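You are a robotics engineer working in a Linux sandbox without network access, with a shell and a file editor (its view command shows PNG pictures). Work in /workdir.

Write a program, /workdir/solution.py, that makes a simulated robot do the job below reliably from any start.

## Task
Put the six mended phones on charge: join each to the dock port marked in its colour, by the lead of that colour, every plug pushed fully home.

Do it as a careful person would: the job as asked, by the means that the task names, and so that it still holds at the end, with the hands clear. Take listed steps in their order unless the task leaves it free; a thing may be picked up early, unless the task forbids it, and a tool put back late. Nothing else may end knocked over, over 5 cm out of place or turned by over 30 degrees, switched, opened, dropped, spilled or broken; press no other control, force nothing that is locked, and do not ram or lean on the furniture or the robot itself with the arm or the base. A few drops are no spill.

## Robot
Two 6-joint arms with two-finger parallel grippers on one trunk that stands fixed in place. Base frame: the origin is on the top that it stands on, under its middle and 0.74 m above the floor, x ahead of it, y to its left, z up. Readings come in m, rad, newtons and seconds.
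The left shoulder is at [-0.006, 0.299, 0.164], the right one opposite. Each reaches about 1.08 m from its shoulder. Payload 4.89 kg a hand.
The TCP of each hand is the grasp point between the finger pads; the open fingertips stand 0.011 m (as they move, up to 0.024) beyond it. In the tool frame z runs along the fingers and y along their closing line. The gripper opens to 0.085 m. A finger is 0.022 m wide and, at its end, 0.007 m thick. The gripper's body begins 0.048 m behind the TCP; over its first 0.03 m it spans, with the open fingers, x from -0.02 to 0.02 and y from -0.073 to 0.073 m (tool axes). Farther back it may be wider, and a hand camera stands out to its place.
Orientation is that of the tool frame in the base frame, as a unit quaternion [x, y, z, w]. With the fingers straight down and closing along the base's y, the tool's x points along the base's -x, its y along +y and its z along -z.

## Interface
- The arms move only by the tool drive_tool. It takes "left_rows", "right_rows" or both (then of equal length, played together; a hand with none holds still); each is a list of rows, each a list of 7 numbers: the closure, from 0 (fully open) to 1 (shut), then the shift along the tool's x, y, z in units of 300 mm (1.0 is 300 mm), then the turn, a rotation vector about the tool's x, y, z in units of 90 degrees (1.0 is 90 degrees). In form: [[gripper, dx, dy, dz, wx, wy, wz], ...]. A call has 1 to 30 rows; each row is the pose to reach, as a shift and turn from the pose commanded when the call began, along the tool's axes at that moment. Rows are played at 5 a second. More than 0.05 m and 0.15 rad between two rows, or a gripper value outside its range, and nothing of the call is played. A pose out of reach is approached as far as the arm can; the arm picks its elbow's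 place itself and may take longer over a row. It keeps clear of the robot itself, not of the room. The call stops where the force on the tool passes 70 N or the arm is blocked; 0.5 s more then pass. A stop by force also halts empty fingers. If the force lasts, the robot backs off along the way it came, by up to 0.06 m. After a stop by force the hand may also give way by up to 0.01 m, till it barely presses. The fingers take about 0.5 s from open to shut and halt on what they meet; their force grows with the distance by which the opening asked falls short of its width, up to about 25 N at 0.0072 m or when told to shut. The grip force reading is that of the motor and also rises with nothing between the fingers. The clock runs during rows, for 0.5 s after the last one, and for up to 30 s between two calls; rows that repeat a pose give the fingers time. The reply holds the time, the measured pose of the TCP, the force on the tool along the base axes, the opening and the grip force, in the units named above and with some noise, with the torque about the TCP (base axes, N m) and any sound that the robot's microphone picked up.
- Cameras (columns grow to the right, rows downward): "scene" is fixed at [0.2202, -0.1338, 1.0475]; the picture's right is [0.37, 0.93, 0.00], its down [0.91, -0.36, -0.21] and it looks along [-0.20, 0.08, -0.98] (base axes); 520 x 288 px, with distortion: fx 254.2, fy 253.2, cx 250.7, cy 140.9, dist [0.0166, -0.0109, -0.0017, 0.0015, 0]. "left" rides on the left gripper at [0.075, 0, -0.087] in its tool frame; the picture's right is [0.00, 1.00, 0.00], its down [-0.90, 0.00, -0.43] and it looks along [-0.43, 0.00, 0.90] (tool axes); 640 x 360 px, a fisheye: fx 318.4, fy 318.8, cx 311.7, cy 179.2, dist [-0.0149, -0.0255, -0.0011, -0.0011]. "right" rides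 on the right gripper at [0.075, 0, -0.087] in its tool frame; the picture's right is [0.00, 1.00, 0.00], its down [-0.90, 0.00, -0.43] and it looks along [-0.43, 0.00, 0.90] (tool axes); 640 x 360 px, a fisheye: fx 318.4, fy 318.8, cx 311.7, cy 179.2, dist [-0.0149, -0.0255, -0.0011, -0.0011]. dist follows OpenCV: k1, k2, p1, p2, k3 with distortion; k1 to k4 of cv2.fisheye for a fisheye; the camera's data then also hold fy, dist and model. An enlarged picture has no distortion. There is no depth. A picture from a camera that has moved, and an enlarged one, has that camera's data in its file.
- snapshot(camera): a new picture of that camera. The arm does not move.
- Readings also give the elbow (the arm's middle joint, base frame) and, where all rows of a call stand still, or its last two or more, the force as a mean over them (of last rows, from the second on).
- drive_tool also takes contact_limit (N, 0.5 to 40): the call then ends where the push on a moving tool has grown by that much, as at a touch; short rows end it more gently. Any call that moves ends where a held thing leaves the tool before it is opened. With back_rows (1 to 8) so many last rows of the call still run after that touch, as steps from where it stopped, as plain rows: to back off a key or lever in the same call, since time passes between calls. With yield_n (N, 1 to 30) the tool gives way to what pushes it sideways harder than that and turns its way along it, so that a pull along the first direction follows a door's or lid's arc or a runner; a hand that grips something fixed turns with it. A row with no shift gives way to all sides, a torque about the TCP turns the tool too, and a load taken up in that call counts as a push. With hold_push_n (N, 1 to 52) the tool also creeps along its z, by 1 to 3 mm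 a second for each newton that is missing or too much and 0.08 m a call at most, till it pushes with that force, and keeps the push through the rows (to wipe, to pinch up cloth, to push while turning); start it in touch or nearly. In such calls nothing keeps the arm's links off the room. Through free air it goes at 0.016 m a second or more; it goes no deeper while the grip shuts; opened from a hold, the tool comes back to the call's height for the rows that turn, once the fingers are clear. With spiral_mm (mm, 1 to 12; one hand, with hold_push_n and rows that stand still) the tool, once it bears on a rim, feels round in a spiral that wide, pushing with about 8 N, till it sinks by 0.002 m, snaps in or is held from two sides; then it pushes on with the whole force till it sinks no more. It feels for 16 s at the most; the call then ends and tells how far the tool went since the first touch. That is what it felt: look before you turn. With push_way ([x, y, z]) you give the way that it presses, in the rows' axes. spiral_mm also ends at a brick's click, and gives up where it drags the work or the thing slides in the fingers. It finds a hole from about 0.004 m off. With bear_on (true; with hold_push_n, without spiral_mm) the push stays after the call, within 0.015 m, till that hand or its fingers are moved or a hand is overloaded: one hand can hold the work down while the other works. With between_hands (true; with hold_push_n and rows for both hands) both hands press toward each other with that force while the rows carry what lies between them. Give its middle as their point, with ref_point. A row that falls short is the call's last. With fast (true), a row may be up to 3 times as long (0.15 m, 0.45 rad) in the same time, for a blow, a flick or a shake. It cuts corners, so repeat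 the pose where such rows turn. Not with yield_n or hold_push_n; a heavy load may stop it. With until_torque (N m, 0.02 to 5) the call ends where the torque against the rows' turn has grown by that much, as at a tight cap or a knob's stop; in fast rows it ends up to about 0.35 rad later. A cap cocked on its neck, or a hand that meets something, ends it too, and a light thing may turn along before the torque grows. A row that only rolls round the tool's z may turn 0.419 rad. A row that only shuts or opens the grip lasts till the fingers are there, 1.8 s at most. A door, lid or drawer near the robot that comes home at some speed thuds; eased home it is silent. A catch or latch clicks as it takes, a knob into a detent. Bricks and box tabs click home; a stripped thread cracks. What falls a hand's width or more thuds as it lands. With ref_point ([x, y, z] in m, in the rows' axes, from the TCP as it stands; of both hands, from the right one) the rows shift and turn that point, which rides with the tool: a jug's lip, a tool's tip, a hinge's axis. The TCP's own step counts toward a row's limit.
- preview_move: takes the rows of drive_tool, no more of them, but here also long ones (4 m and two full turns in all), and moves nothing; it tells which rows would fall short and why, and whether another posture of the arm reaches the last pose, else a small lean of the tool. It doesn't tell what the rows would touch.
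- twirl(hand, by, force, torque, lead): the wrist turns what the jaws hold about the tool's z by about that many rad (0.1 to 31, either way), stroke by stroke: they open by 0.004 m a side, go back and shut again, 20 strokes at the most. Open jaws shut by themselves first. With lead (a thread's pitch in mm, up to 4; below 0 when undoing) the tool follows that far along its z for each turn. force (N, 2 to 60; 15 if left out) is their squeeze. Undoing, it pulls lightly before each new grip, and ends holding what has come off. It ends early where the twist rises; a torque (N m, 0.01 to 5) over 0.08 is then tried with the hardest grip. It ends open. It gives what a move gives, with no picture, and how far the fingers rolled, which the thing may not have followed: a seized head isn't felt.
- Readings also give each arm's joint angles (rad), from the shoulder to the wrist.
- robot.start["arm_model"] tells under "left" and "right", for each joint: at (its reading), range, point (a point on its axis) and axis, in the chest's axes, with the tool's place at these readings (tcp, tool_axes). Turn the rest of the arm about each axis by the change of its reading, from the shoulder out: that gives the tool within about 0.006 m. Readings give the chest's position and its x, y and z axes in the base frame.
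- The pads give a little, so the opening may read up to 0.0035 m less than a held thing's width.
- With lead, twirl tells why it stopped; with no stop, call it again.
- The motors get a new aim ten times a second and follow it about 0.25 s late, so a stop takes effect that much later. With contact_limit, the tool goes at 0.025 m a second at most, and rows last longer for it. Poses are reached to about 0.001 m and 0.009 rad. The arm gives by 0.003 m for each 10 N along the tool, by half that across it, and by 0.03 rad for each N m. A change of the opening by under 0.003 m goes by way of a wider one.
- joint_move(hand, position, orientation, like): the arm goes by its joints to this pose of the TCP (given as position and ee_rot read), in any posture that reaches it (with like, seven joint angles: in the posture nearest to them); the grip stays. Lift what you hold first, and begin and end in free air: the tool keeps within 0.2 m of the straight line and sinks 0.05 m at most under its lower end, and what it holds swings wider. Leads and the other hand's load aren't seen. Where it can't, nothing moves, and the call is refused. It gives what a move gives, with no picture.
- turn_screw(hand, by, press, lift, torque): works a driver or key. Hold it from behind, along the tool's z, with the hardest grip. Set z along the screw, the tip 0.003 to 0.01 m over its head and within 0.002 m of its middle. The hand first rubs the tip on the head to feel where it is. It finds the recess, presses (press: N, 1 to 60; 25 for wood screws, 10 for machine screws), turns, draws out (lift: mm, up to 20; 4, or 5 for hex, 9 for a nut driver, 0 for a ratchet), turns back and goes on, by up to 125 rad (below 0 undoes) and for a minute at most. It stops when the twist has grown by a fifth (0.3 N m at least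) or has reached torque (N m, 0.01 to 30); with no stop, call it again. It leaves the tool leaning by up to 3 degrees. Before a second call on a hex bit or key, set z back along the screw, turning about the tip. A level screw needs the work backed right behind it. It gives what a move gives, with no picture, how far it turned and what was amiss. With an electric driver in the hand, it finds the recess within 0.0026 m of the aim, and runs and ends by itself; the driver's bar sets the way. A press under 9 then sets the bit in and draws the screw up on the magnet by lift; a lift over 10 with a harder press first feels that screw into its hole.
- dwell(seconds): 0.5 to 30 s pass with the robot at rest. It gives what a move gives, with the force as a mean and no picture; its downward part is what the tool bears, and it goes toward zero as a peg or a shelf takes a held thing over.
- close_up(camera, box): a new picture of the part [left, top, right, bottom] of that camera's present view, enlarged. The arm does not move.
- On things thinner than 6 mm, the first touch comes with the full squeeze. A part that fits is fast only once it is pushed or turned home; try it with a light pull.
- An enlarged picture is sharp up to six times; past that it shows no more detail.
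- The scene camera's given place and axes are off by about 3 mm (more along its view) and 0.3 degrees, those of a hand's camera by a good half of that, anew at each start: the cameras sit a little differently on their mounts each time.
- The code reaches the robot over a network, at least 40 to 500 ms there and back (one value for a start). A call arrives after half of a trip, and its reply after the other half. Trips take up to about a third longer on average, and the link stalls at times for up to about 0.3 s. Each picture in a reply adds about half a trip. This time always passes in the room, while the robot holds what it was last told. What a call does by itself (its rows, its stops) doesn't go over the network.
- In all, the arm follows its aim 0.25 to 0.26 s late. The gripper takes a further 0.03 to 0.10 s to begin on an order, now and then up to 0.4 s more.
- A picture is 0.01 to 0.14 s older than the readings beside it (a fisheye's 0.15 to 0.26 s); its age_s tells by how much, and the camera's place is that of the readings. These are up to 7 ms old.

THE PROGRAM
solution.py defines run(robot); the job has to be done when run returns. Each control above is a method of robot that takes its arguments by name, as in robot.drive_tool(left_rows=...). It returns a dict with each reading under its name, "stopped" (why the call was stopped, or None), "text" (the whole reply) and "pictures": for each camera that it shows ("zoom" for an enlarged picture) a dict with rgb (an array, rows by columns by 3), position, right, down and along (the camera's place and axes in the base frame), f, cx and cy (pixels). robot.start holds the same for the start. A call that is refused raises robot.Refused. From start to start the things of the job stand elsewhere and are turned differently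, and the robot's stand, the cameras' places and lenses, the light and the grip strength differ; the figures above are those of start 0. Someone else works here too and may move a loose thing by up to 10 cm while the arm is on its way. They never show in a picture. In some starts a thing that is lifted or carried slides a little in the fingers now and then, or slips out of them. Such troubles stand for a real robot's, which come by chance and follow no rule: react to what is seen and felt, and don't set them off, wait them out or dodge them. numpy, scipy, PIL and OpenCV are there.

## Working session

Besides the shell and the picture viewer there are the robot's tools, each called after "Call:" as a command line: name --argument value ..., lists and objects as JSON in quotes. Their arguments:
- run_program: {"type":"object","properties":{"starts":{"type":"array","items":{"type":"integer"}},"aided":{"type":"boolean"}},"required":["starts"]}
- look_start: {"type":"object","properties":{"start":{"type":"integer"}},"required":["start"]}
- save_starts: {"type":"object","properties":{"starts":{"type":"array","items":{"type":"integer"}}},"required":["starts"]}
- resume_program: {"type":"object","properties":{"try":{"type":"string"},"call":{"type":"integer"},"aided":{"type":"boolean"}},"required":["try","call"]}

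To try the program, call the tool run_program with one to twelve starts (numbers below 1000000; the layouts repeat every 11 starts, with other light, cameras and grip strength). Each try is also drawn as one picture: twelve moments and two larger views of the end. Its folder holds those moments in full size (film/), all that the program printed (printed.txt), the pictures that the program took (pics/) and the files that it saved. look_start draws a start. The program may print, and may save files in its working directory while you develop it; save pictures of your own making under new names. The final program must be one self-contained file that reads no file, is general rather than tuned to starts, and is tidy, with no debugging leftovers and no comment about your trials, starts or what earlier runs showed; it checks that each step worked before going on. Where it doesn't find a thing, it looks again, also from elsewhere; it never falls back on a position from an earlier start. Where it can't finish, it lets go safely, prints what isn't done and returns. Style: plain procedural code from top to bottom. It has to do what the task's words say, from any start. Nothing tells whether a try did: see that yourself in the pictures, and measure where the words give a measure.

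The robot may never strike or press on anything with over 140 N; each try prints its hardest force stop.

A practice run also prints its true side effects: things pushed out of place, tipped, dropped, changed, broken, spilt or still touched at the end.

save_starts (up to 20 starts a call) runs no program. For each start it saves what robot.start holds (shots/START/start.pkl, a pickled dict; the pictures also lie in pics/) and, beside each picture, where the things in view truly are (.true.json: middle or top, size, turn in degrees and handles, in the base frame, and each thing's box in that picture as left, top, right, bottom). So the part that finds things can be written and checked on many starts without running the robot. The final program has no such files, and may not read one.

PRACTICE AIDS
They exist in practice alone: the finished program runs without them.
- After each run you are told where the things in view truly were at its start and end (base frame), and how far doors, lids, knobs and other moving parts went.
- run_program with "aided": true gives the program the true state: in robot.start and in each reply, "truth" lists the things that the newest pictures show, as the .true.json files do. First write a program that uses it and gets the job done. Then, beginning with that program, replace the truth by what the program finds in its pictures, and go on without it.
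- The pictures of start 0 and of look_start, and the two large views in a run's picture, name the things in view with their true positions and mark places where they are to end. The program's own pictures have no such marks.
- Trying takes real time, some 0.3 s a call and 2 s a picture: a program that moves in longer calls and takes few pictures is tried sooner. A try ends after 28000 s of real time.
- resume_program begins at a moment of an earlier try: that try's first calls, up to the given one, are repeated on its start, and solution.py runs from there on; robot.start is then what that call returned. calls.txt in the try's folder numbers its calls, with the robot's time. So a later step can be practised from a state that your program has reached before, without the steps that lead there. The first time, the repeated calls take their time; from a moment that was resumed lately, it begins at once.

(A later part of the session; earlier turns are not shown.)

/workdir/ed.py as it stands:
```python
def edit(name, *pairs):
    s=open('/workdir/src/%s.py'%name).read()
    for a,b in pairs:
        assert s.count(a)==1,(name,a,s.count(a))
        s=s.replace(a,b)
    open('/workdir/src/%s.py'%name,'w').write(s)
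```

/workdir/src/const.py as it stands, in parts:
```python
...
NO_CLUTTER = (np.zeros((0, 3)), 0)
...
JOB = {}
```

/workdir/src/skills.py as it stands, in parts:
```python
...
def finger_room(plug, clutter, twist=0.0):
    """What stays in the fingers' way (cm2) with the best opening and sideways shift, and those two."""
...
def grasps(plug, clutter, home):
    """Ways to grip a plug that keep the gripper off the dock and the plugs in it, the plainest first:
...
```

```bash
cd /workdir && cat src/head.py src/const.py src/motion.py src/dock.py; cat build.sh chk.py ed.py
```

```text
"""Put six phones on charge: join each to the dock port of its colour with the lead of that colour.

The hand cameras find the dock, the ports and the plugs. Each lead is lifted by its large plug and laid out as a
loop before its ports, and that plug goes into the dock; leads that are in the way are first set aside. Then the
small plugs go into the phones. A plug counts as home once it is heard to snap, and all are looked at in the end.
"""
from itertools import product

import cv2
import numpy as np
from scipy import ndimage
from scipy.optimize import least_squares
from scipy.spatial.transform import Rotation
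import time, pickle  #D
np.set_printoptions(precision=4, suppress=True, linewidth=200)  #D
def log(*a): open("log.txt", "a").write(" ".join(str(x) for x in a) + "\n")  #D

UP = np.array([0.0, 0.0, 1.0])
DOWN = np.diag([-1.0, 1.0, -1.0])
SIDE = {"left": 1, "right": -1}
OTHER = {"left": "right", "right": "left", "large": "small", "small": "large"}

# Hue (degrees) and saturation of each colour once the bench is balanced to grey.
COLOURS = {"red": (2, 1.05), "yellow": (47, 0.85), "green": (126, 0.45), "blue": (221, 0.68),
           "purple": (269, 0.45), "white": None}

# Length, width and height of a plug's body and metal tip, the size of its port's outline, how far the body must
# stick out ahead of the TCP for the gripper to stay clear of the dock or the phone, and the heights above the
# port's middle that are tried in turn; then the cable's thickness.
PLUGS = {"large": {"body": (0.0236, 0.0158, 0.009), "tip": (0.009, 0.012, 0.0045), "rim": (0.0138, 0.0063),
                   "ahead": 0.0175, "search": (0, 0.003, -0.003)},
         "small": {"body": (0.0217, 0.0118, 0.007), "tip": (0.0065, 0.0083, 0.0026), "rim": (0.0095, 0.0037),
                   "ahead": 0.015, "search": (0, 0.0025, -0.002)}}
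CABLE = 0.0036

# The dock: heights above the bench, and the width of the band round a port.
PORT_HEIGHT = {"large": 0.03, "small": 0.07}
LABEL_HEIGHT = 0.052
PHONE_TOP = 0.075
RIM_BAND = 0.0006

PLAN_HEIGHT = 0.005                  # the level at which the bench is mapped
FINGERTIPS = 0.0238                  # how far the nearly shut fingers reach beyond the TCP
SAFE_HEIGHT = 0.118                  # the TCP's height that clears the phones
BACK_OFF = 0.009                     # the step back after a push, half of which the arm's give takes up
HANG_BACK, HANG_DOWN = 0.078, 0.293  # where the loose plug of a lead that hangs free is, from the TCP
NO_CLUTTER = (np.zeros((0, 3)), 0)

# The robot, the state of each arm, and all that has been seen and done.
JOB = {}


# Moving the arms

def turn(yaw=0.0, pitch=0.0, roll=0.0):
    return Rotation.from_euler("ZYX", [yaw, pitch, roll]).as_matrix()


def pose(place, yaw=0.0, pitch=0.0, roll=0.0):
    """A hand pose: the TCP's place and how it is turned from fingers down, camera behind."""
    return np.array([*place, yaw, pitch, roll], float)


def raised(goal, height=SAFE_HEIGHT):
    return pose([*goal[:2], height], *goal[3:])


def within_reach(hand, place, near, far):
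    """The place moved straight toward or away from the arm's foot till it lies between these distances."""
    arm = np.array(place[:2]) - JOB[hand]["foot"]
    distance = np.linalg.norm(arm)
    return np.array([*(JOB[hand]["foot"] + arm / distance * np.clip(distance, near, far)), place[2]])


def wrap(angle):
    return (angle + np.pi) % (2 * np.pi) - np.pi


def measured(hand):
    """The TCP's place and axes in the newest readings."""
    reply = JOB["reply"]
    return np.array(reply[hand + "_position"]), Rotation.from_quat(reply[hand + "_ee_rot"]).as_matrix()


def resync(hand):
    """Take the measured pose as the commanded one."""
    arm = JOB[hand]
    arm["place"], arm["axes"] = measured(hand)
    angles = Rotation.from_matrix(arm["axes"] @ DOWN).as_euler("ZYX")
    arm["pose"] = pose(arm["place"], *(arm["pose"][3:] + wrap(angles - arm["pose"][3:])))
    arm["trust"] = 1.0


def rows_to(hand, poses):
    """The poses as rows of drive_tool."""
    arm = JOB[hand]
    rows = []
    for step in poses:
        shift = arm["axes"].T @ (step[:3] - arm["place"])
        spin = Rotation.from_matrix(arm["axes"].T @ turn(*step[3:]) @ DOWN).as_rotvec()
        if rows and np.linalg.norm(spin - np.array(rows[-1][4:]) * np.pi / 2) > np.pi:
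            spin = spin * (1 - 2 * np.pi / np.linalg.norm(spin))
        rows.append([arm["closure"], *(shift / 0.3).tolist(), *(spin / (np.pi / 2)).tolist()])
    return rows


def path(start, targets, speed):
    """Poses a row apart along straight lines through the targets, eased in and out."""
    knots = np.array([start, *targets])
    steps = np.diff(knots, axis=0)
    cost = np.maximum(np.linalg.norm(steps[:, :3], axis=1) * 5 / speed, np.abs(steps[:, 3:]).sum(axis=1) / 0.1)
    at = np.r_[0, np.cumsum(cost + 1e-6)]
    count = int(np.ceil(at[-1])) + 2
    rate = np.minimum(np.minimum(np.arange(count), np.arange(count)[::-1]) * 0.4 + 0.3, 1)
    done = np.cumsum(rate) / rate.sum() * at[-1]
    return np.array([np.interp(done, at, column) for column in knots.T]).T


def take_in(reply):
    """Keep the newest readings, and note a plug heard to snap home or to pop out."""
    JOB["reply"] = reply
    for line in reply["text"].split("\n"):
        JOB["heard"] |= {sound for sound in ("snap", "pop") if line.startswith("heard") and sound in line}


def drive(hand, poses, opening=None, **options):
    """Play the poses and keep track of the commanded pose, which the rows are relative to; whether they were
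    played to the end."""
    arm = JOB[hand]
    if opening is not None:
        arm["closure"] = float(np.clip(1 - opening / 0.085, 0, 1))
    for part in np.array_split(np.array(poses), (len(poses) + 29) // 30):
        start, goal = arm["place"], part[-1]
        t0 = time.time()  #D
        try:
            reply = JOB["robot"].drive_tool(**{hand + "_rows": rows_to(hand, part)}, **options)
        except JOB["robot"].Refused as refusal:
            print("A move was refused:", refusal)
            return False
        take_in(reply)
        place, axes = measured(hand)
        arm["pose"], arm["place"], arm["axes"] = goal, goal[:3], turn(*goal[3:]) @ DOWN
        miss = place - goal[:3]
        log("    %s %s %s err %s F %s w %.4f t %.1f real %.1f %s %s" % (hand[0], np.round(goal[:3], 4), np.round(np.degrees(goal[3:])), np.round(miss * 1000, 1), reply[hand + "_force"], reply[hand + "_width"], reply["t"], time.time() - t0, (reply["stopped"] or "")[:110], [l for l in reply["text"].split("\n") if l.startswith(("heard", "the "))] or ""))  #D
        if reply["stopped"] and "on the row's line" in reply["stopped"]:
            way = (goal[:3] - start) / np.linalg.norm(goal[:3] - start)
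            arm["place"] = start + way * ((place - start) @ way)
            arm["pose"] = pose(arm["place"], *goal[3:])
            return False
        if reply["stopped"] or np.linalg.norm(miss) > 0.01 or "hold_push_n" in options:
            resync(hand)
            return False
        if np.linalg.norm(reply[hand + "_force"]) < 2.5:
            arm["trust"] = 1 + 1 / (1 / arm["trust"] + (np.linalg.norm(goal[:3] - start) / 0.2) ** 2 + 0.02)
            arm["place"] = goal[:3] + miss / arm["trust"]
            tilt = Rotation.from_matrix(axes @ arm["axes"].T).as_rotvec()
            arm["axes"] = Rotation.from_rotvec(0.4 * tilt).as_matrix() @ arm["axes"]
    return True


def move(hand, *targets, speed=0.2, opening=None):
    return drive(hand, [*path(JOB[hand]["pose"], targets, speed), targets[-1]], opening)


def reaches(hand, *targets):
    """Whether the arm could follow straight lines through these poses."""
    poses = path(JOB[hand]["pose"], targets, 0.2)
    poses = poses[np.linspace(0, len(poses) - 1, min(len(poses), 24)).round().astype(int)]
    text = JOB["robot"].preview_move(**{hand + "_rows": rows_to(hand, poses)})["text"]
    log("    preview", text[:300].replace("\n", " | "))  #D
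    return "would fall short" not in text


def swing_path(hand):
    """From over the bench round the arm's own foot to a rest beside it, well above everything."""
    side = SIDE[hand]
    foot = JOB[hand]["foot"]
    angles = np.linspace(-0.7, 2.6, 14)
    radii, heights = np.interp(angles, [0.7, 2.6], [0.3, 0.39]), np.interp(angles, [-0.7, 1.5], [0.36, 0.55])
    places = np.c_[foot + radii[:, None] * np.c_[np.cos(angles), side * np.sin(angles)], heights]
    return [pose(place, side * max(angle - 0.5, 0)) for place, angle in zip(places, angles)]


def park(hand):
    now = JOB[hand]["pose"]
    move(hand, raised(now, max(now[2], 0.25)), *swing_path(hand), speed=0.22)


def take_over(hand):
    """Only one arm at a time fits over the bench: park the other and bring this one out."""
    if JOB["out"] != hand:
        park(JOB["out"])
        move(hand, *swing_path(hand)[::-1], speed=0.22)
        JOB["out"] = hand


def travel(hand, goal, opening=None, detour=True):
    """Up, across and down: the fingertips never sweep low over the phones or the leads."""
    now = JOB[hand]["pose"]
    top = max(now[2], goal[2], SAFE_HEIGHT)
    if min(now[2], goal[2]) >= SAFE_HEIGHT - 0.003:
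        route = [goal]
    else:
        route = [raised(now, max(now[2], SAFE_HEIGHT)), raised(goal, max(goal[2], SAFE_HEIGHT)), goal]
    if not reaches(hand, *route):
        out = [pose([max(step[0], 0.2), step[1] * 0.8, max(top, 0.2)], *step[3:]) for step in (now, goal)]
        route = [raised(now, top), *out, raised(goal, top), goal]
        if not detour or not reaches(hand, *route):
            return False
    return move(hand, *route, opening=opening)


# The dock and its ports

def spot(depth, side, height):
    """A point in the dock's frame: behind its face, along it to the left, and above the bench."""
    return JOB["face"] + JOB["inward"] * depth + JOB["across"] * side + UP * height


def in_dock_frame(points):
    return (np.asarray(points) - JOB["face"]) @ turn(JOB["yaw"])


def balance(hand, view):
    """Take the camera's colour cast from the grey bench."""
    bench = grid(np.array([0.1, -0.3, 0]), *np.eye(3)[:2] * 0.002, (40, 300))
    rgb = sample(view["rgb"], project(view, bench)).reshape(-1, 3) + 1.0
    JOB[hand]["cast"] = np.median(rgb / rgb.mean(axis=1, keepdims=True), axis=0)
    view["balanced"] = (view["rgb"] / JOB[hand]["cast"]).astype(np.float32)


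def find_face(view):
    """The line of the dock's face, from the near ends of the coloured phones."""
    points = grid(np.array([0.08, -0.42, PHONE_TOP - 0.008]), *np.eye(3)[:2] * 0.001, (350, 840))
    rgb = plan_view([view], points)[0]
    ends = []
    for colour in [colour for colour in COLOURS if colour != "white"]:
        mask = cv2.morphologyEx((colourness(rgb, colour) > 0.5).astype(np.uint8), cv2.MORPH_OPEN, np.ones((15, 25)))
        count, labels, boxes, _ = cv2.connectedComponentsWithStats(mask)
        blobs = [n for n in range(1, count) if 50 < boxes[n, 2] < 115 and boxes[n, 4] > 1500]
        if blobs:
            blob = labels == min(blobs, key=lambda n: boxes[n, 1])
            near = blob.any(axis=1).argmax()
            column = int(np.nonzero(blob[near:near + 30])[1].mean())
            ends.append(points[int(np.median(blob[:, column - 10:column + 11].argmax(axis=0))), column])
    if len(ends) < 4:
        return False
    ends = np.array(ends)
    slope = np.median([(a[0] - b[0]) / (a[1] - b[1]) for a in ends for b in ends if a[1] > b[1]])
    JOB["yaw"] = -np.arctan(slope)
    JOB["inward"], JOB["across"] = turn(JOB["yaw"]).T[:2]
    JOB["face"] = np.array([np.median(ends[:, 0] - slope * ends[:, 1]), 0, 0])
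    return True


def colour_band(view, colour, corner, row_step, rows, width):
    """Where along the dock a patch of that colour and width stands out most, and by how much."""
    strip = sample(view["balanced"], project(view, grid(corner, row_step, JOB["across"] * 0.001, (rows, 760))))
    strip = np.log(strip.min(axis=2) + 20) if colour == "white" else colourness(strip, colour)
    profile = np.percentile(strip, 65, axis=0)
    beside = ndimage.minimum_filter1d(ndimage.uniform_filter1d(profile, 4), 12)
    beside = np.maximum(np.roll(beside, width // 2 + 7), np.roll(beside, -width // 2 - 7))
    inside = ndimage.uniform_filter1d(profile, width)
    score = inside - (beside if colour == "white" else np.median(profile))
    return (np.argmax(score) - 380) * 0.001, float(score.max())


def find_ports(view):
    """Roughly where each colour's dock port (by its label) and phone port (by the phone) lie."""
    ports = {}
    for colour in COLOURS:
        label, marked = colour_band(view, colour, spot(0, -0.38, LABEL_HEIGHT - 0.009), UP * 0.001, 15, 36)
        phone, seen = colour_band(view, colour, spot(0.012, -0.38, PHONE_TOP - 0.003), JOB["inward"] * 0.001, 20, 74)
        log("  ports", colour, round(label, 3), round(marked, 2), round(phone, 3), round(seen, 2))  #D
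        if min(marked, seen) < 0.15:
            return False
        ports[colour] = {"large": spot(0, label, PORT_HEIGHT["large"]), "small": spot(0, phone, PORT_HEIGHT["small"])}
    for kind in PLUGS:
        if np.diff(sorted(in_dock_frame(port[kind])[1] for port in ports.values())).min() < 0.05:
            return False
    sides = [in_dock_frame(port["small"])[1] for port in ports.values()]
    JOB["ports"], JOB["ends"] = ports, {"left": max(sides) + 0.07, "right": min(sides) - 0.1}
    return True


def survey_dock(hand):
    """Balance the hand's camera and, the first time, find the dock and its ports."""
    stands = (0.18, 0, 0.22, -0.14), (0.17, -0.04, 0.2, -0.2), (0.19, 0.04, 0.25, -0.1), (0.16, 0, 0.3, 0)
    for x, y, z, pitch in stands:
        if travel(hand, pose([x, y, z], 0, pitch), opening=0.085):
            view = take(hand)
            balance(hand, view)
            if "ports" in JOB or find_face(view) and find_ports(view):
                return view
    return None


def sight_port(hand, port, kind, count, span):
    """Up to that many pictures of a port from different sides, each with the corners of its outline."""
    sightings = []
    stands = ((0, -0.26, -0.42, 0.005, 0.1), (0, -0.26, 0.42, 0.005, 0.1), (0, -0.26, 0, 0.02, 0.17),
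              (0.5, 0, 0, 0.025, 0.088), (-0.5, 0, 0, 0.025, 0.088))
    for yaw, pitch, roll, back, height in stands:
        angles = (JOB["yaw"] + yaw, pitch, roll)
        goal = pose(port + turn(*angles) @ [-back, 0, height], *angles)
        if len(sightings) < count and travel(hand, goal, opening=0.05, detour=not sightings):
            view = take(hand, port, 50 if span < 0.015 else 80)
            match, corners = rim_corners(view, port, kind, span)
            log("  rim", round(match, 2))  #D
            if match > 0.65:
                sightings.append((view, corners))
    return sightings


def calibrate(hand):
    """Find how the camera really sits on the hand, from views of one dock port from several sides."""
    ports = [port["large"] for port in JOB["ports"].values()]
    for port in sorted(ports, key=lambda port: abs(port[1] + 0.03 * SIDE[hand]))[:3]:
        sightings = sight_port(hand, port, "large", 5, 0.012)
        if len(sightings) < 4:
            continue

        def misfit(x):
            model = rim_model(x[6:], "large")
            errors = [project(mounted(view, x[:6]), model) - corners for view, corners in sightings]
            return np.r_[np.ravel(errors) / 0.7, x[:3] / 0.003, x[3:6] / 0.004]

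        fit = least_squares(misfit, np.r_[np.zeros(6), port], x_scale=0.001, loss="soft_l1", f_scale=2)
        log("  mount", hand, fit.x * 1000, np.std(fit.fun[:-6]) * 0.7)  #D
        if np.std(fit.fun[:-6]) < 4:
            JOB[hand]["mount"] = fit.x[:6]
            JOB["face"] = spot(in_dock_frame(fit.x[6:])[0], 0, 0)
            return True
    return False


def locate_port(hand, colour, kind):
    """Measure a port from two sides, and check the colour of its label or phone."""
    guess = JOB["ports"][colour][kind]
    for count, span in ((2, 0.008), (3, 0.02)):
        sightings = sight_port(hand, guess, kind, count, span)
        if len(sightings) < 2:
            continue

        def misfit(x):
            model = x[:3] + (rim_model(x[:3], kind) - x[:3]) * (1 + x[3])
            errors = [project(view, model) - corners for view, corners in sightings]
            return np.r_[np.ravel(errors) / 0.7, x[3] / 0.01]

        fit = least_squares(misfit, np.r_[guess, 0], x_scale=0.001, loss="soft_l1", f_scale=2)
        port, view = fit.x[:3], sightings[0][0]
        to_label, to_phone = UP * (LABEL_HEIGHT - PORT_HEIGHT["large"]), JOB["inward"] * 0.01 + UP * 0.005
        mark = port + (to_label if kind == "large" else to_phone)
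        patch = grid(mark - JOB["across"] * 0.012 - UP * 0.002, UP * 0.001, JOB["across"] * 0.001, (5, 25))
        patch = sample(view["balanced"], project(view, patch))
        tints = {name: np.percentile(colourness(patch, name), 65) for name in COLOURS if name != "white"}
        tints["white"] = 0.15
        log("  port", colour, kind, fit.x * 1000, round(float(np.std(fit.fun)) * 0.7, 2), max(tints, key=tints.get), np.round(list(tints.values()), 2))  #D
        if np.std(fit.fun) < 5 and abs(port[2] - PORT_HEIGHT[kind]) < 0.006 and max(tints, key=tints.get) == colour:
            JOB["ports"][colour][kind] = port
            JOB["measured"].add((colour, kind))
            return True
    return False
#!/bin/bash
cd /workdir; cat src/{head,const,motion,camera,dock,skills,plan}.py > solution.py
if [ "$1" = final ]; then grep -v '#D$' solution.py > s.tmp; mv s.tmp solution.py; fi
python -m py_compile solution.py && (python -m pyflakes solution.py 2>/dev/null; wc -l solution.py)
import ast,builtins,symtable,re
src=open('solution.py').read(); top=symtable.symtable(src,'s','exec')
defined={s.get_name() for s in top.get_symbols() if s.is_assigned() or s.is_imported()}
used=set()
def walk(t):
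    for s in t.get_symbols():
        if s.is_global() and s.is_referenced():
            used.add(s.get_name())
            if s.get_name() not in defined and not hasattr(builtins,s.get_name()): print('undefined',s.get_name(),t.get_name())
        if t.get_type()=='function' and s.is_local() and not s.is_referenced() and s.get_name() not in ('_','.0') and not any(s.get_name() in [x.get_name() for x in c.get_symbols()] for c in t.get_children()): print('unused local',s.get_name(),t.get_name())
    for c in t.get_children(): walk(c)
walk(top); print('unused',defined-used-{'run'})
print('long',[i+1 for i,l in enumerate(src.split('\n')) if len(l)>120 and not l.endswith('#D')])
def edit(name, *pairs):
    s=open('/workdir/src/%s.py'%name).read()
    for a,b in pairs:
        assert s.count(a)==1,(name,a,s.count(a))
        s=s.replace(a,b)
    open('/workdir/src/%s.py'%name,'w').write(s)
```

```bash
cd /workdir && cat src/camera.py; cat fl.py; cat raw.sh; cat sv.py
```

```text
# Pictures, and the ports and plugs in them

def mounted(view, mount):
    """The view with its camera put right by a shift and a turn in the tool frame."""
    spin = view["tool"] @ Rotation.from_rotvec(mount[3:]).as_matrix() @ view["tool"].T
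    axes = np.array([view["right"], view["down"], view["along"]]) @ spin.T
    return dict(view, eye=np.array(view["position"]) + view["tool"] @ mount[:3], axes=axes)


def project(view, points):
    """The pixels at which these points appear."""
    local = (np.asarray(points, float) - view["eye"]) @ view["axes"].T
    flat, depth = local[..., :2], local[..., 2:]
    if view.get("model") == "fisheye":
        radius = np.linalg.norm(flat, axis=-1, keepdims=True) + 1e-12
        angle = np.minimum(np.arctan2(radius, depth), 1.3)
        flat = flat / radius * angle * np.polyval([*view["dist"][::-1], 1], angle ** 2)
    else:
        flat = flat / np.maximum(depth, 1e-3)
    return flat * [view["f"], view.get("fy", view["f"])] + [view["cx"], view["cy"]]


def sample(image, pixels):
    pixels = pixels.astype(np.float32)
    return cv2.remap(image, pixels[..., 0], pixels[..., 1], cv2.INTER_LINEAR, borderMode=cv2.BORDER_REPLICATE)


def grid(corner, row_step, column_step, shape):
    rows, columns = np.indices(shape)
    return corner + rows[..., None] * row_step + columns[..., None] * column_step


def ramp(value, low, high):
    return np.clip((value - low) / (high - low), 0, 1)


def take(hand, point=None, half=50):
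    """A picture from the hand: the whole view, or the part round a point enlarged."""
    arm = JOB[hand]
    place, axes = measured(hand)
    if point is None:
        picture = JOB["robot"].snapshot(camera=hand)["pictures"][hand]
    else:
        middle = project(arm["lens"], axes.T @ (point - place))
        middle = np.clip(middle, half, np.array(arm["lens"]["rgb"].shape[1::-1]) - half).round().astype(int)
        box = [*(middle - half).tolist(), *(middle + half).tolist()]
        reply = JOB["robot"].close_up(camera=hand, box=box)
        picture = reply["pictures"]["zoom"]
        if reply.get("truth"): JOB["truth"] = reply["truth"]  #D
    view = mounted(dict(picture, tool=axes, tcp=place), arm["mount"])
    view["balanced"] = (view["rgb"] / arm["cast"]).astype(np.float32)
    JOB["count"] = JOB.get("count", 0) + 1; log("    view", JOB["count"]); pickle.dump(dict({k: v for k, v in view.items() if k not in ("balanced", "rgb")}, png=cv2.imencode(".jpg", view["rgb"][..., ::-1], [1, 97])[1], cast=arm["cast"], truth=JOB.get("truth"), hand=hand), open("v%03d.pkl" % JOB["count"], "wb"))  #D
    return view


def colourness(rgb, colour):
    """About 1 on things of that colour and 0 elsewhere; for white, a log brightness."""
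    light = rgb.mean(axis=-1) + 4
    a, b = rgb[..., 0] - (rgb[..., 1] + rgb[..., 2]) / 2, (rgb[..., 1] - rgb[..., 2]) * 0.866
    if colour == "white":
        return ((np.log(light) - 3 * np.maximum(np.hypot(a, b) / light - 0.12, 0)) / 0.3).astype(np.float32)
    hue, saturation = np.radians(COLOURS[colour][0]), COLOURS[colour][1]
    value = a * np.cos(hue) + b * np.sin(hue) - np.abs(b * np.cos(hue) - a * np.sin(hue))
    return np.clip(value / light / saturation, 0, 1).astype(np.float32)


def colour_masks(rgb, step):
    """Where each colour lies in a plan view with pixels of that size."""
    rgb = cv2.GaussianBlur(rgb, (0, 0), 0.0005 / step)
    masks = {colour: colourness(rgb, colour) > 0.4 for colour in COLOURS if colour != "white"}
    light = rgb.mean(axis=-1)
    bare = ~ndimage.binary_dilation(np.any(list(masks.values()), axis=0), iterations=int(0.003 / step))
    bare &= light > 0.6 * np.median(light)
    bench = np.where(bare, light, np.median(light)).clip(0, 255).astype(np.uint8)
    bench = cv2.medianBlur(bench, int(0.022 / step) * 2 + 1)
    masks["white"] = colourness(rgb, "white") > np.log(1.17 * bench + 4) / 0.3
    return masks


def rim_corners(view, guess, kind, span):
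    """Find a port near the guess: how well it matches, and the corners of its outline in the picture.

    A dock port shows as a bright rim on the dark face, a phone's port as a dark slot in a lighter rim."""
    step, across = 0.0001, JOB["across"]
    size = np.array(PLUGS[kind]["rim"]) / step
    shape = (2 * span / step + size[::-1] + 20).astype(int)
    corner = guess - (UP * shape[0] + across * shape[1]) * step / 2
    face = sample(view["balanced"], project(view, grid(corner, UP * step, across * step, shape)))
    grey = ndimage.gaussian_filter(face.min(axis=2) if kind == "large" else face.mean(axis=2), 0.7)
    band = RIM_BAND / step
    flanks = {-band / 2: 1, band / 2: -1} if kind == "large" else {0: 1}
    matches = []
    for scale in np.arange(0.9, 1.11, 0.025):
        half = size * scale / 2
        reach = (half + (band / 2 + 5 if kind == "large" else band)).astype(int)
        columns, rows = (np.abs(np.arange(-r, r + 1)) for r in reach)
        model = sum(-rise * np.outer(ramp(half[1] + at - rows, -0.5, 0.5), ramp(half[0] + at - columns, -0.5, 0.5))
                    for at, rise in flanks.items())
        _, match, _, peak = cv2.minMaxLoc(cv2.matchTemplate(grey, model.astype(np.float32), cv2.TM_CCOEFF_NORMED))
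        matches.append((match, peak + reach, half))
    match, middle, half = max(matches, key=lambda found: found[0])
    edges = np.zeros((2, 2))
    for axis in (0, 1):
        run = middle[1 - axis] + np.linspace(-1, 1, 31) * (half[1 - axis] - band - 1)
        for end, sign in enumerate((-1, 1)):
            for at, rise in flanks.items():
                line = middle[axis] + sign * (half[axis] + at + np.arange(-3, 3.01, 0.1))
                spots = np.broadcast_arrays(line[:, None], run[None])
                profile = ndimage.map_coordinates(grey, spots if axis else spots[::-1], order=3).mean(axis=1)
                edges[axis, end] += line[np.argmax(rise * np.gradient(profile))] / len(flanks)
    return match, project(view, [corner + (across * column + UP * row) * step for column, row in product(*edges)])


def rim_model(middle, kind):
    """The corners of a port's outline."""
    width, height = PLUGS[kind]["rim"]
    return np.array([middle + JOB["across"] * a * width / 2 + UP * b * height / 2 for a in (-1, 1) for b in (-1, 1)])


def plug_parts(kind):
    """Points on a plug's body, strain relief and metal tip; the origin is the middle of the body's front."""
    body, tip = np.array(PLUGS[kind]["body"]), np.array(PLUGS[kind]["tip"])
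    signs = np.array(list(product((-1, 1), repeat=3)))
    ball = np.array([way for way in product((0, 0.4, 1), repeat=3) if max(way) == 1])
    ball = ball / np.linalg.norm(ball, axis=1, keepdims=True) * 0.0013
    circle = np.array([[0, np.cos(a), np.sin(a)] for a in np.arange(16) * np.pi / 8])
    return ((signs[:, None] * (body / 2 - 0.0013 + ball)).reshape(-1, 3) - [body[0] / 2, 0, 0],
            np.r_[circle * 0.00265 - [body[0], 0, 0], circle * 0.0021 - [body[0] + 0.008, 0, 0]],
            signs * (tip - [0.0008, 0, 0]) / 2 + [tip[0] / 2 - 0.0004, 0, 0])


def outline(view, parts, place, axes):
    """A plug's outline from this view: its points in the plug's frame, their outward directions in the
    picture (pixels a metre) and the part that each belongs to."""
    scale = view["f"] / ((place - view["eye"]) @ view["axes"][2])
    hulls, rings = [], []
    for cloud in parts:
        pixels = project(view, place + cloud @ axes.T).astype(np.float32)
        order = cv2.convexHull(pixels, returnPoints=False).ravel()
        hulls.append(pixels[order])
        ring = np.c_[cloud, pixels][np.r_[order, order[0]]]
        arc = np.r_[0, np.cumsum(np.linalg.norm(np.diff(ring[:, 3:], axis=0), axis=1))]
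        at = np.arange(0, arc[-1], 0.001 * scale)
        ring = np.array([np.interp(at, arc, column) for column in ring.T]).T
        along = np.roll(ring[:, 3:], -1, axis=0) - np.roll(ring[:, 3:], 1, axis=0)
        rings.append(np.c_[ring, along[:, ::-1] * [1, -1] / np.linalg.norm(along, axis=1, keepdims=True) * scale])
    rows = []
    for part, ring in enumerate(rings):
        cover = hulls[1 if part == 0 else 0]
        seen = np.array([cv2.pointPolygonTest(cover, pixel, True) < -0.0006 * scale for pixel in ring[:, 3:5].tolist()])
        if part == 1:
            seen &= ring[:, 0] > parts[1][:, 0].min() + 0.0004
        rows.append(np.c_[ring[seen], np.full(seen.sum(), part)])
    rows = np.concatenate(rows)
    return rows[:, :3], rows[:, 5:7], rows[:, 7]


def edge_maps(view, colour, place, blur):
    """The picture's colourness and log brightness, blurred over that distance at this place."""
    scale = view["f"] / ((place - view["eye"]) @ view["axes"][2])
    maps = colourness(view["balanced"], colour), np.log(view["balanced"].mean(axis=-1) + 8) / 0.3
    return [cv2.GaussianBlur(image, (0, 0), max(blur * scale, 0.7)) for image in maps]


def outline_fit(view, maps, colour, shape, places, axes, reach):
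    """For each pose of a plug, from 0 to 1, how well its outline lies on the edges in the picture."""
    points, outward, part = shape
    pixels = project(view, places[:, None] + points @ np.swapaxes(axes, -1, -2))
    tint, light = (sample(image, pixels - outward * reach) - sample(image, pixels + outward * reach) for image in maps)
    if colour == "white":
        tint = np.where((points[:, 0] > -0.001) & (part == 0), np.abs(tint), tint)
    contrast = np.tanh(1.5 * np.where(part == 2, np.abs(light), tint))
    return np.average(contrast, axis=1, weights=np.where(part == 2, 0.3, 1))


def climb(fit, start, steps):
    """Search round the start for the best fit, in ever finer steps."""
    offsets = np.stack(np.meshgrid(*[np.arange(-2, 3) * step for step in steps]), axis=-1).reshape(-1, len(steps))
    for fineness in (1, 0.6, 0.35, 0.2, 0.1):
        trials = start + offsets * fineness
        scores = fit(trials)
        start = trials[np.argmax(scores)]
    return start, float(scores.max())


def fit_lying(view, colour, kind, middle, roll, maps):
    """The best pose of a plug that lies flat or on its side with its body near this middle."""
    parts = plug_parts(kind)
    length, width, height = PLUGS[kind]["body"]
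    middle = np.array([*middle[:2], (width if roll else height) / 2])
    shifts = np.array(list(product(np.arange(-4, 5) * 0.0016 + length / 2, (-0.0013, 0, 0.0013), [0])))
    rough = []
    for yaw in np.arange(24) * np.pi / 12:
        axes, places = turn(yaw, 0, roll), middle + shifts @ turn(yaw).T
        scores = outline_fit(view, maps[0], colour, outline(view, parts, places[13], axes), places, axes, 0.0016)
        rough.append((scores.max(), yaw, places[np.argmax(scores)] - axes[:, 0] * length / 2))
    first = max(rough)
    fits = []

    def poses(trials):
        axes = Rotation.from_euler("ZX", np.c_[trials[:, 2], np.full(len(trials), roll)]).as_matrix()
        return middle + trials * [1, 1, 0] + axes[:, :, 0] * length / 2, axes

    for _, yaw, middle in (first, max(other for other in rough if np.cos(other[1] - first[1]) < 0)):
        found = np.array([0, 0, yaw])
        for images, reach, steps in zip(maps, (0.0012, 0.0007), ((0.0007, 0.0007, 0.05), (0.0003, 0.0003, 0.02))):
            shape = outline(view, parts, *(column[0] for column in poses(found[None])))
            found, score = climb(lambda trials: outline_fit(view, images, colour, shape, *poses(trials), reach),
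                                 found, steps)
        place = poses(found[None])[0][0]
        fits.append({"kind": kind, "place": place, "yaw": wrap(found[2]), "roll": roll, "score": score})
    return max(fits, key=lambda fit: fit["score"])


def off_middle(view, pixels):
    """How far these pixels lie from the picture's middle; 0.5 at its edge."""
    return np.abs(pixels / view["rgb"].shape[1::-1] - 0.5).max(axis=-1)


def plan_view(views, points):
    """The pictures laid on these points, each point taken from the view that has it nearest its middle."""
    pixels = [project(view, points) for view in views]
    off = np.array([off_middle(view, spots) for view, spots in zip(views, pixels)])
    source = off.argmin(axis=0)
    rgb = np.choose(source[..., None], [sample(view["balanced"], spots) for view, spots in zip(views, pixels)])
    return rgb, np.where(off.min(axis=0) < 0.5, source, -1)


def thickness(mask, step):
    """About half the width of the mask at each place."""
    return ndimage.gaussian_filter(ndimage.distance_transform_edt(mask) * step, 0.002 / step)


def find_plugs(views, source, points, mask, colour):
    """The plugs of one colour among the thick places of its mask in a plan view, by kind."""
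    step = np.linalg.norm(points[1, 0] - points[0, 0])
    to_cells = np.c_[points[1, 0] - points[0, 0], points[0, 1] - points[0, 0]] / step ** 2
    mask = mask & (source >= 0)
    thick = thickness(mask, step)
    fits, maps = {kind: [None] for kind in PLUGS}, {}
    for _ in range(6 if colour == "white" else 4):
        cell = np.unravel_index(np.argmax(thick), thick.shape)
        if thick[cell] < 0.002:
            break
        thick[np.linalg.norm(points - points[cell], axis=-1) < 0.016] = 0
        view = views[source[cell]]
        if source[cell] not in maps:
            maps[source[cell]] = [edge_maps(view, colour, points[cell], blur) for blur in (0.0006, 0.0003)]
        for roll in (0.0, np.pi / 2):
            for kind in PLUGS:
                fit = fit_lying(view, colour, kind, points[cell], roll, maps[source[cell]])
                spine = fit["place"] - np.linspace(0.003, 0.019, 9)[:, None] * turn(fit["yaw"])[:, 0]
                cells = (spine - points[0, 0]) @ to_cells
                fit["score"] *= ndimage.map_coordinates(mask * 1.0, cells.T, order=1).mean() * (0.9 if roll else 1)
                fits[kind].append(fit)
            if max(fits[kind][-1]["score"] for kind in PLUGS) > 0.72:
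                break
    log("      ", colour, {k: [(np.round(f["place"][:2], 3).tolist(), round(float(f["score"]), 2), round(f["roll"])) for f in v if f and f["score"] > 0.35] for k, v in fits.items()})  #D
    pairs = [(large, small) for large in fits["large"] for small in fits["small"]
             if not (large and small and np.linalg.norm(body_middle(large) - body_middle(small)) < 0.011)]
    pair = max(pairs, key=lambda pair: sum(fit["score"] if fit else 0.5 for fit in pair))
    return {fit["kind"]: fit for fit in pair if fit}


def body_middle(plug):
    return plug["place"] - turn(plug["yaw"])[:, 0] * PLUGS[plug["kind"]]["body"][0] / 2


def fit_seated(view, colour, kind, port, axes):
    """How far a plug stands out of this port, and how well it matches the picture there. A phone may have
    shifted sideways."""
    parts = plug_parts(kind)
    levels = [(edge_maps(view, colour, port, blur), reach, step)
              for blur, reach, step in ((0.0005, 0.001, 0.0007), (0.0002, 0.0005, 0.0003))]
    fits = []
    for out, side in product((0, 0.004, 0.008), (0, -0.005, 0.005) if kind == "small" else (0,)):
        found = np.array([-out, side])
        for maps, reach, step in levels:
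            shape = outline(view, parts, port + axes[:, :2] @ found, axes)
            shape = [column[shape[0][:, 0] < -0.005] for column in shape]
            found, score = climb(
                lambda trials: outline_fit(view, maps, colour, shape, port + trials @ axes.T[:2], axes, reach),
                found, (step, step))
        fits.append((score, -found[0]))
    return max(fits)[::-1]
import sys,glob,re
# one line per step
for d in sorted(glob.glob('/workdir/runs/'+sys.argv[1]+'*')):
    allsteps=len(sys.argv)>2; out=[]; cur=None; v=0; seq=[]; T=0
    for l in open(d+'/log.txt'):
        l=re.sub(r'np.float64\(([-0-9.]{1,5})[0-9e-]*\)',r'\1',l.rstrip())
        if l.startswith('    view'): v=int(l.split()[1])
        elif l.startswith('STEP'):
            m=re.findall(r"'(\w+)'",l); cur=['v%d'%v, ' '.join(m) ]; T=l.split()[-1]
            if 'None' in l: cur=None
        elif l.startswith('  look'):
            m=re.match(r'  look \w+ \w+ \[\s*(\S+)\s+(\S+)\s+\S+\s*\] (\S+) (\S+) (\S+) \((\S+),.*?\) (.*)',l); cur.append('v%d (%.0f,%.0f,%.0f°%s s%s c%s)'%(v,float(m[1]),float(m[2]),float(m[3]),' SIDE' if float(m[4]) else '',m[5],m[6]))
        elif l.startswith(('  short','  no reach','  note')): (cur or out).append(l.strip() if cur else '  v%d'%v+l)
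        elif l.startswith('  grip'): m=re.search(r', (\d+)\)\]',l); cur.append('v%d tilt %s'%(v,m and m[1]))
        elif l.startswith(('  touch','  pushed')): cur.append(re.sub(r'\s+',' ',l).replace('[ ','[').replace('pushed','p').replace('False','-').replace('True','snap').strip())
        elif 'heard' in l and 'snap' not in l: (cur or out).append('v%d '%v+l[l.index("['"):][:70])
        elif 'stopped' in l and 'changed by' not in l and 'sank' not in l and cur: cur.append(l[l.index('stopped'):][:90])
        elif l.startswith(('DONE','FAILED')):
            m=re.findall(r"'(\w+)'",l); seq.append(m[0][0].upper()+m[1][0]+m[2][0]+('' if m[3]=='port' else '>')+('!' if l[0]=='F' else ''))
            odd=l[0]=='F' or any('heard' in c and 'anew' not in c or 'stopped' in c or 'p 25' in c or 'note' in c for c in cur) or any(c.startswith('short') and float(c.split()[1])>2.5 for c in cur)
            if odd or allsteps: out.append('  '+l[0]+' '+' | '.join(cur))
            cur=None
    print(d.split('/')[-1],' '.join(seq),'t',T,'|',open(d+'/printed.txt').read().strip()[-150:] if glob.glob(d+'/printed.txt') else '')
    if out: print('\n'.join(out))
#!/bin/bash
# raw log from view $2 for $3 lines
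awk -v V=$2 -v N=$3 '/^    view/{if($2==V) on=1} on&&n++<N' /workdir/runs/$1/log.txt | grep -v "preview every\|^      " | sed 's/  */ /g; s/np.float64(\([0-9.]\{1,6\}\)[0-9]*)/\1/g; s/ real [0-9.]*//; s/stopped in row//; s/the force on the tool changed by as much.*/TOUCH/; s/; the command.*\[/ [/' | cut -c1-${4:-170}
from dev import *
import sys
# usage: sv.py run cols size n n n...
run,cols,size=sys.argv[1],int(sys.argv[2]),int(sys.argv[3]); L=[]
for n in sys.argv[4:]:
    r=run
    if ':' in n: r,n=n.split(':')
    v=ldv(r,int(n)); im=cv2.resize(np.ascontiguousarray(v['rgb'][::-1,::-1]),(size*v['rgb'].shape[1]//v['rgb'].shape[0],size),interpolation=cv2.INTER_AREA)
    cv2.putText(im,n,(4,16),0,0.55,(255,255,0),2); L.append(im)
mont('a',L,cols,None,False)
```

```bash
cd /workdir && python - <<'E'
from ed import edit
edit('skills',('''    pieces.sort(key=lambda piece: finger_room(piece, piece["round"])[0] + (not any(grasps(piece, NO_CLUTTER, JOB["home"]))))
    return''','''    pieces = [piece for piece in pieces if any(grasps(piece, NO_CLUTTER, JOB["home"]))]
    pieces.sort(key=lambda piece: finger_room(piece, piece["round"])[0])
    return'''))
E
./build.sh && python chk.py | grep -v "unused local"; python fl.py 027 | cut -c1-220 | grep -v "^  "
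```

```text
1370 solution.py
unused set()
long []
027_start55 Lwl> Rbl> Ryl Rrl Rgl Lpl Lwl Rbl Rws Rys Rgs Lps Lbs Rrs t 1061.7 | All six phones are on charge.
027_start56 Lwl> Lpl Rbl> Ryl Rrl Rgl Lwl Rbl Rgs Rws Rys Lps Lbs Rrs t 868.4 | All six phones are on charge.
027_start57 Lpl> Rbl> Rrl> Ryl Rrl Lgl Lwl Lpl Rbl Rys Rws Rgs Lps Lbs Rrs t 937.3 | All six phones are on charge.
027_start58 Lwl> Rbl> Ryl Rrl Lgl Lpl Lwl Rbl Rws Rys Rgs Lps Lbs Rrs t 910.8 | All six phones are on charge.
027_start59 Lwl> Lpl Rbl> Ryl Rrl Rgl Lwl Rbl Rys Rws Rgs Lps Lbs Rrs t 940.0 | All six phones are on charge.
027_start60 Lwl> Lpl Rbl> Ryl Rrl Rgl Lwl Rbl Rgs Rws Rys Lps Lbs Rrs t 995.4 | All six phones are on charge.
027_start61 Lwl> Lpl Rbl> Ryl Rrl Lgl Lwl Rbl Rys Rws Rgs Lps Lbs Rrs t 1061.2 | All six phones are on charge.
027_start62 Lpl> Rbl> Ryl Rrl Rgl Lwl! Lwl! Lws Lpl! Rwl Rbl Lpl! Lps Lps! Lgs Lys Lps! Lws Lbs Rrs t 1158.0 | Not pushed home: purple large plug, purple small plug
027_start63 Lpl> Rbl> Ryl Rrl Rgl Lwl Lpl Rbl Rgs Rys Rws Lps Lbs Rrs t 924.2 | All six phones are on charge.
027_start64 Lpl> Rbl> Ryl Rrl Lgl Lwl Lpl Rbl Rws Rgs Rys Lps Lbs Rrs t 895.7 | All six phones are on charge.
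027_start65 Lwl> Rbl> Ryl Rrl Lgl Lpl Lwl Rbl Rys Rws Rgs Lps Lbs Rrs t 913.2 | All six phones are on charge.
027_start66 Lwl> Rbl> Ryl Rrl Rgl Lpl Lwl Rbl Rws Rys Rgs Lps Lbs Rrs t 996.9 | All six phones are on charge.
```

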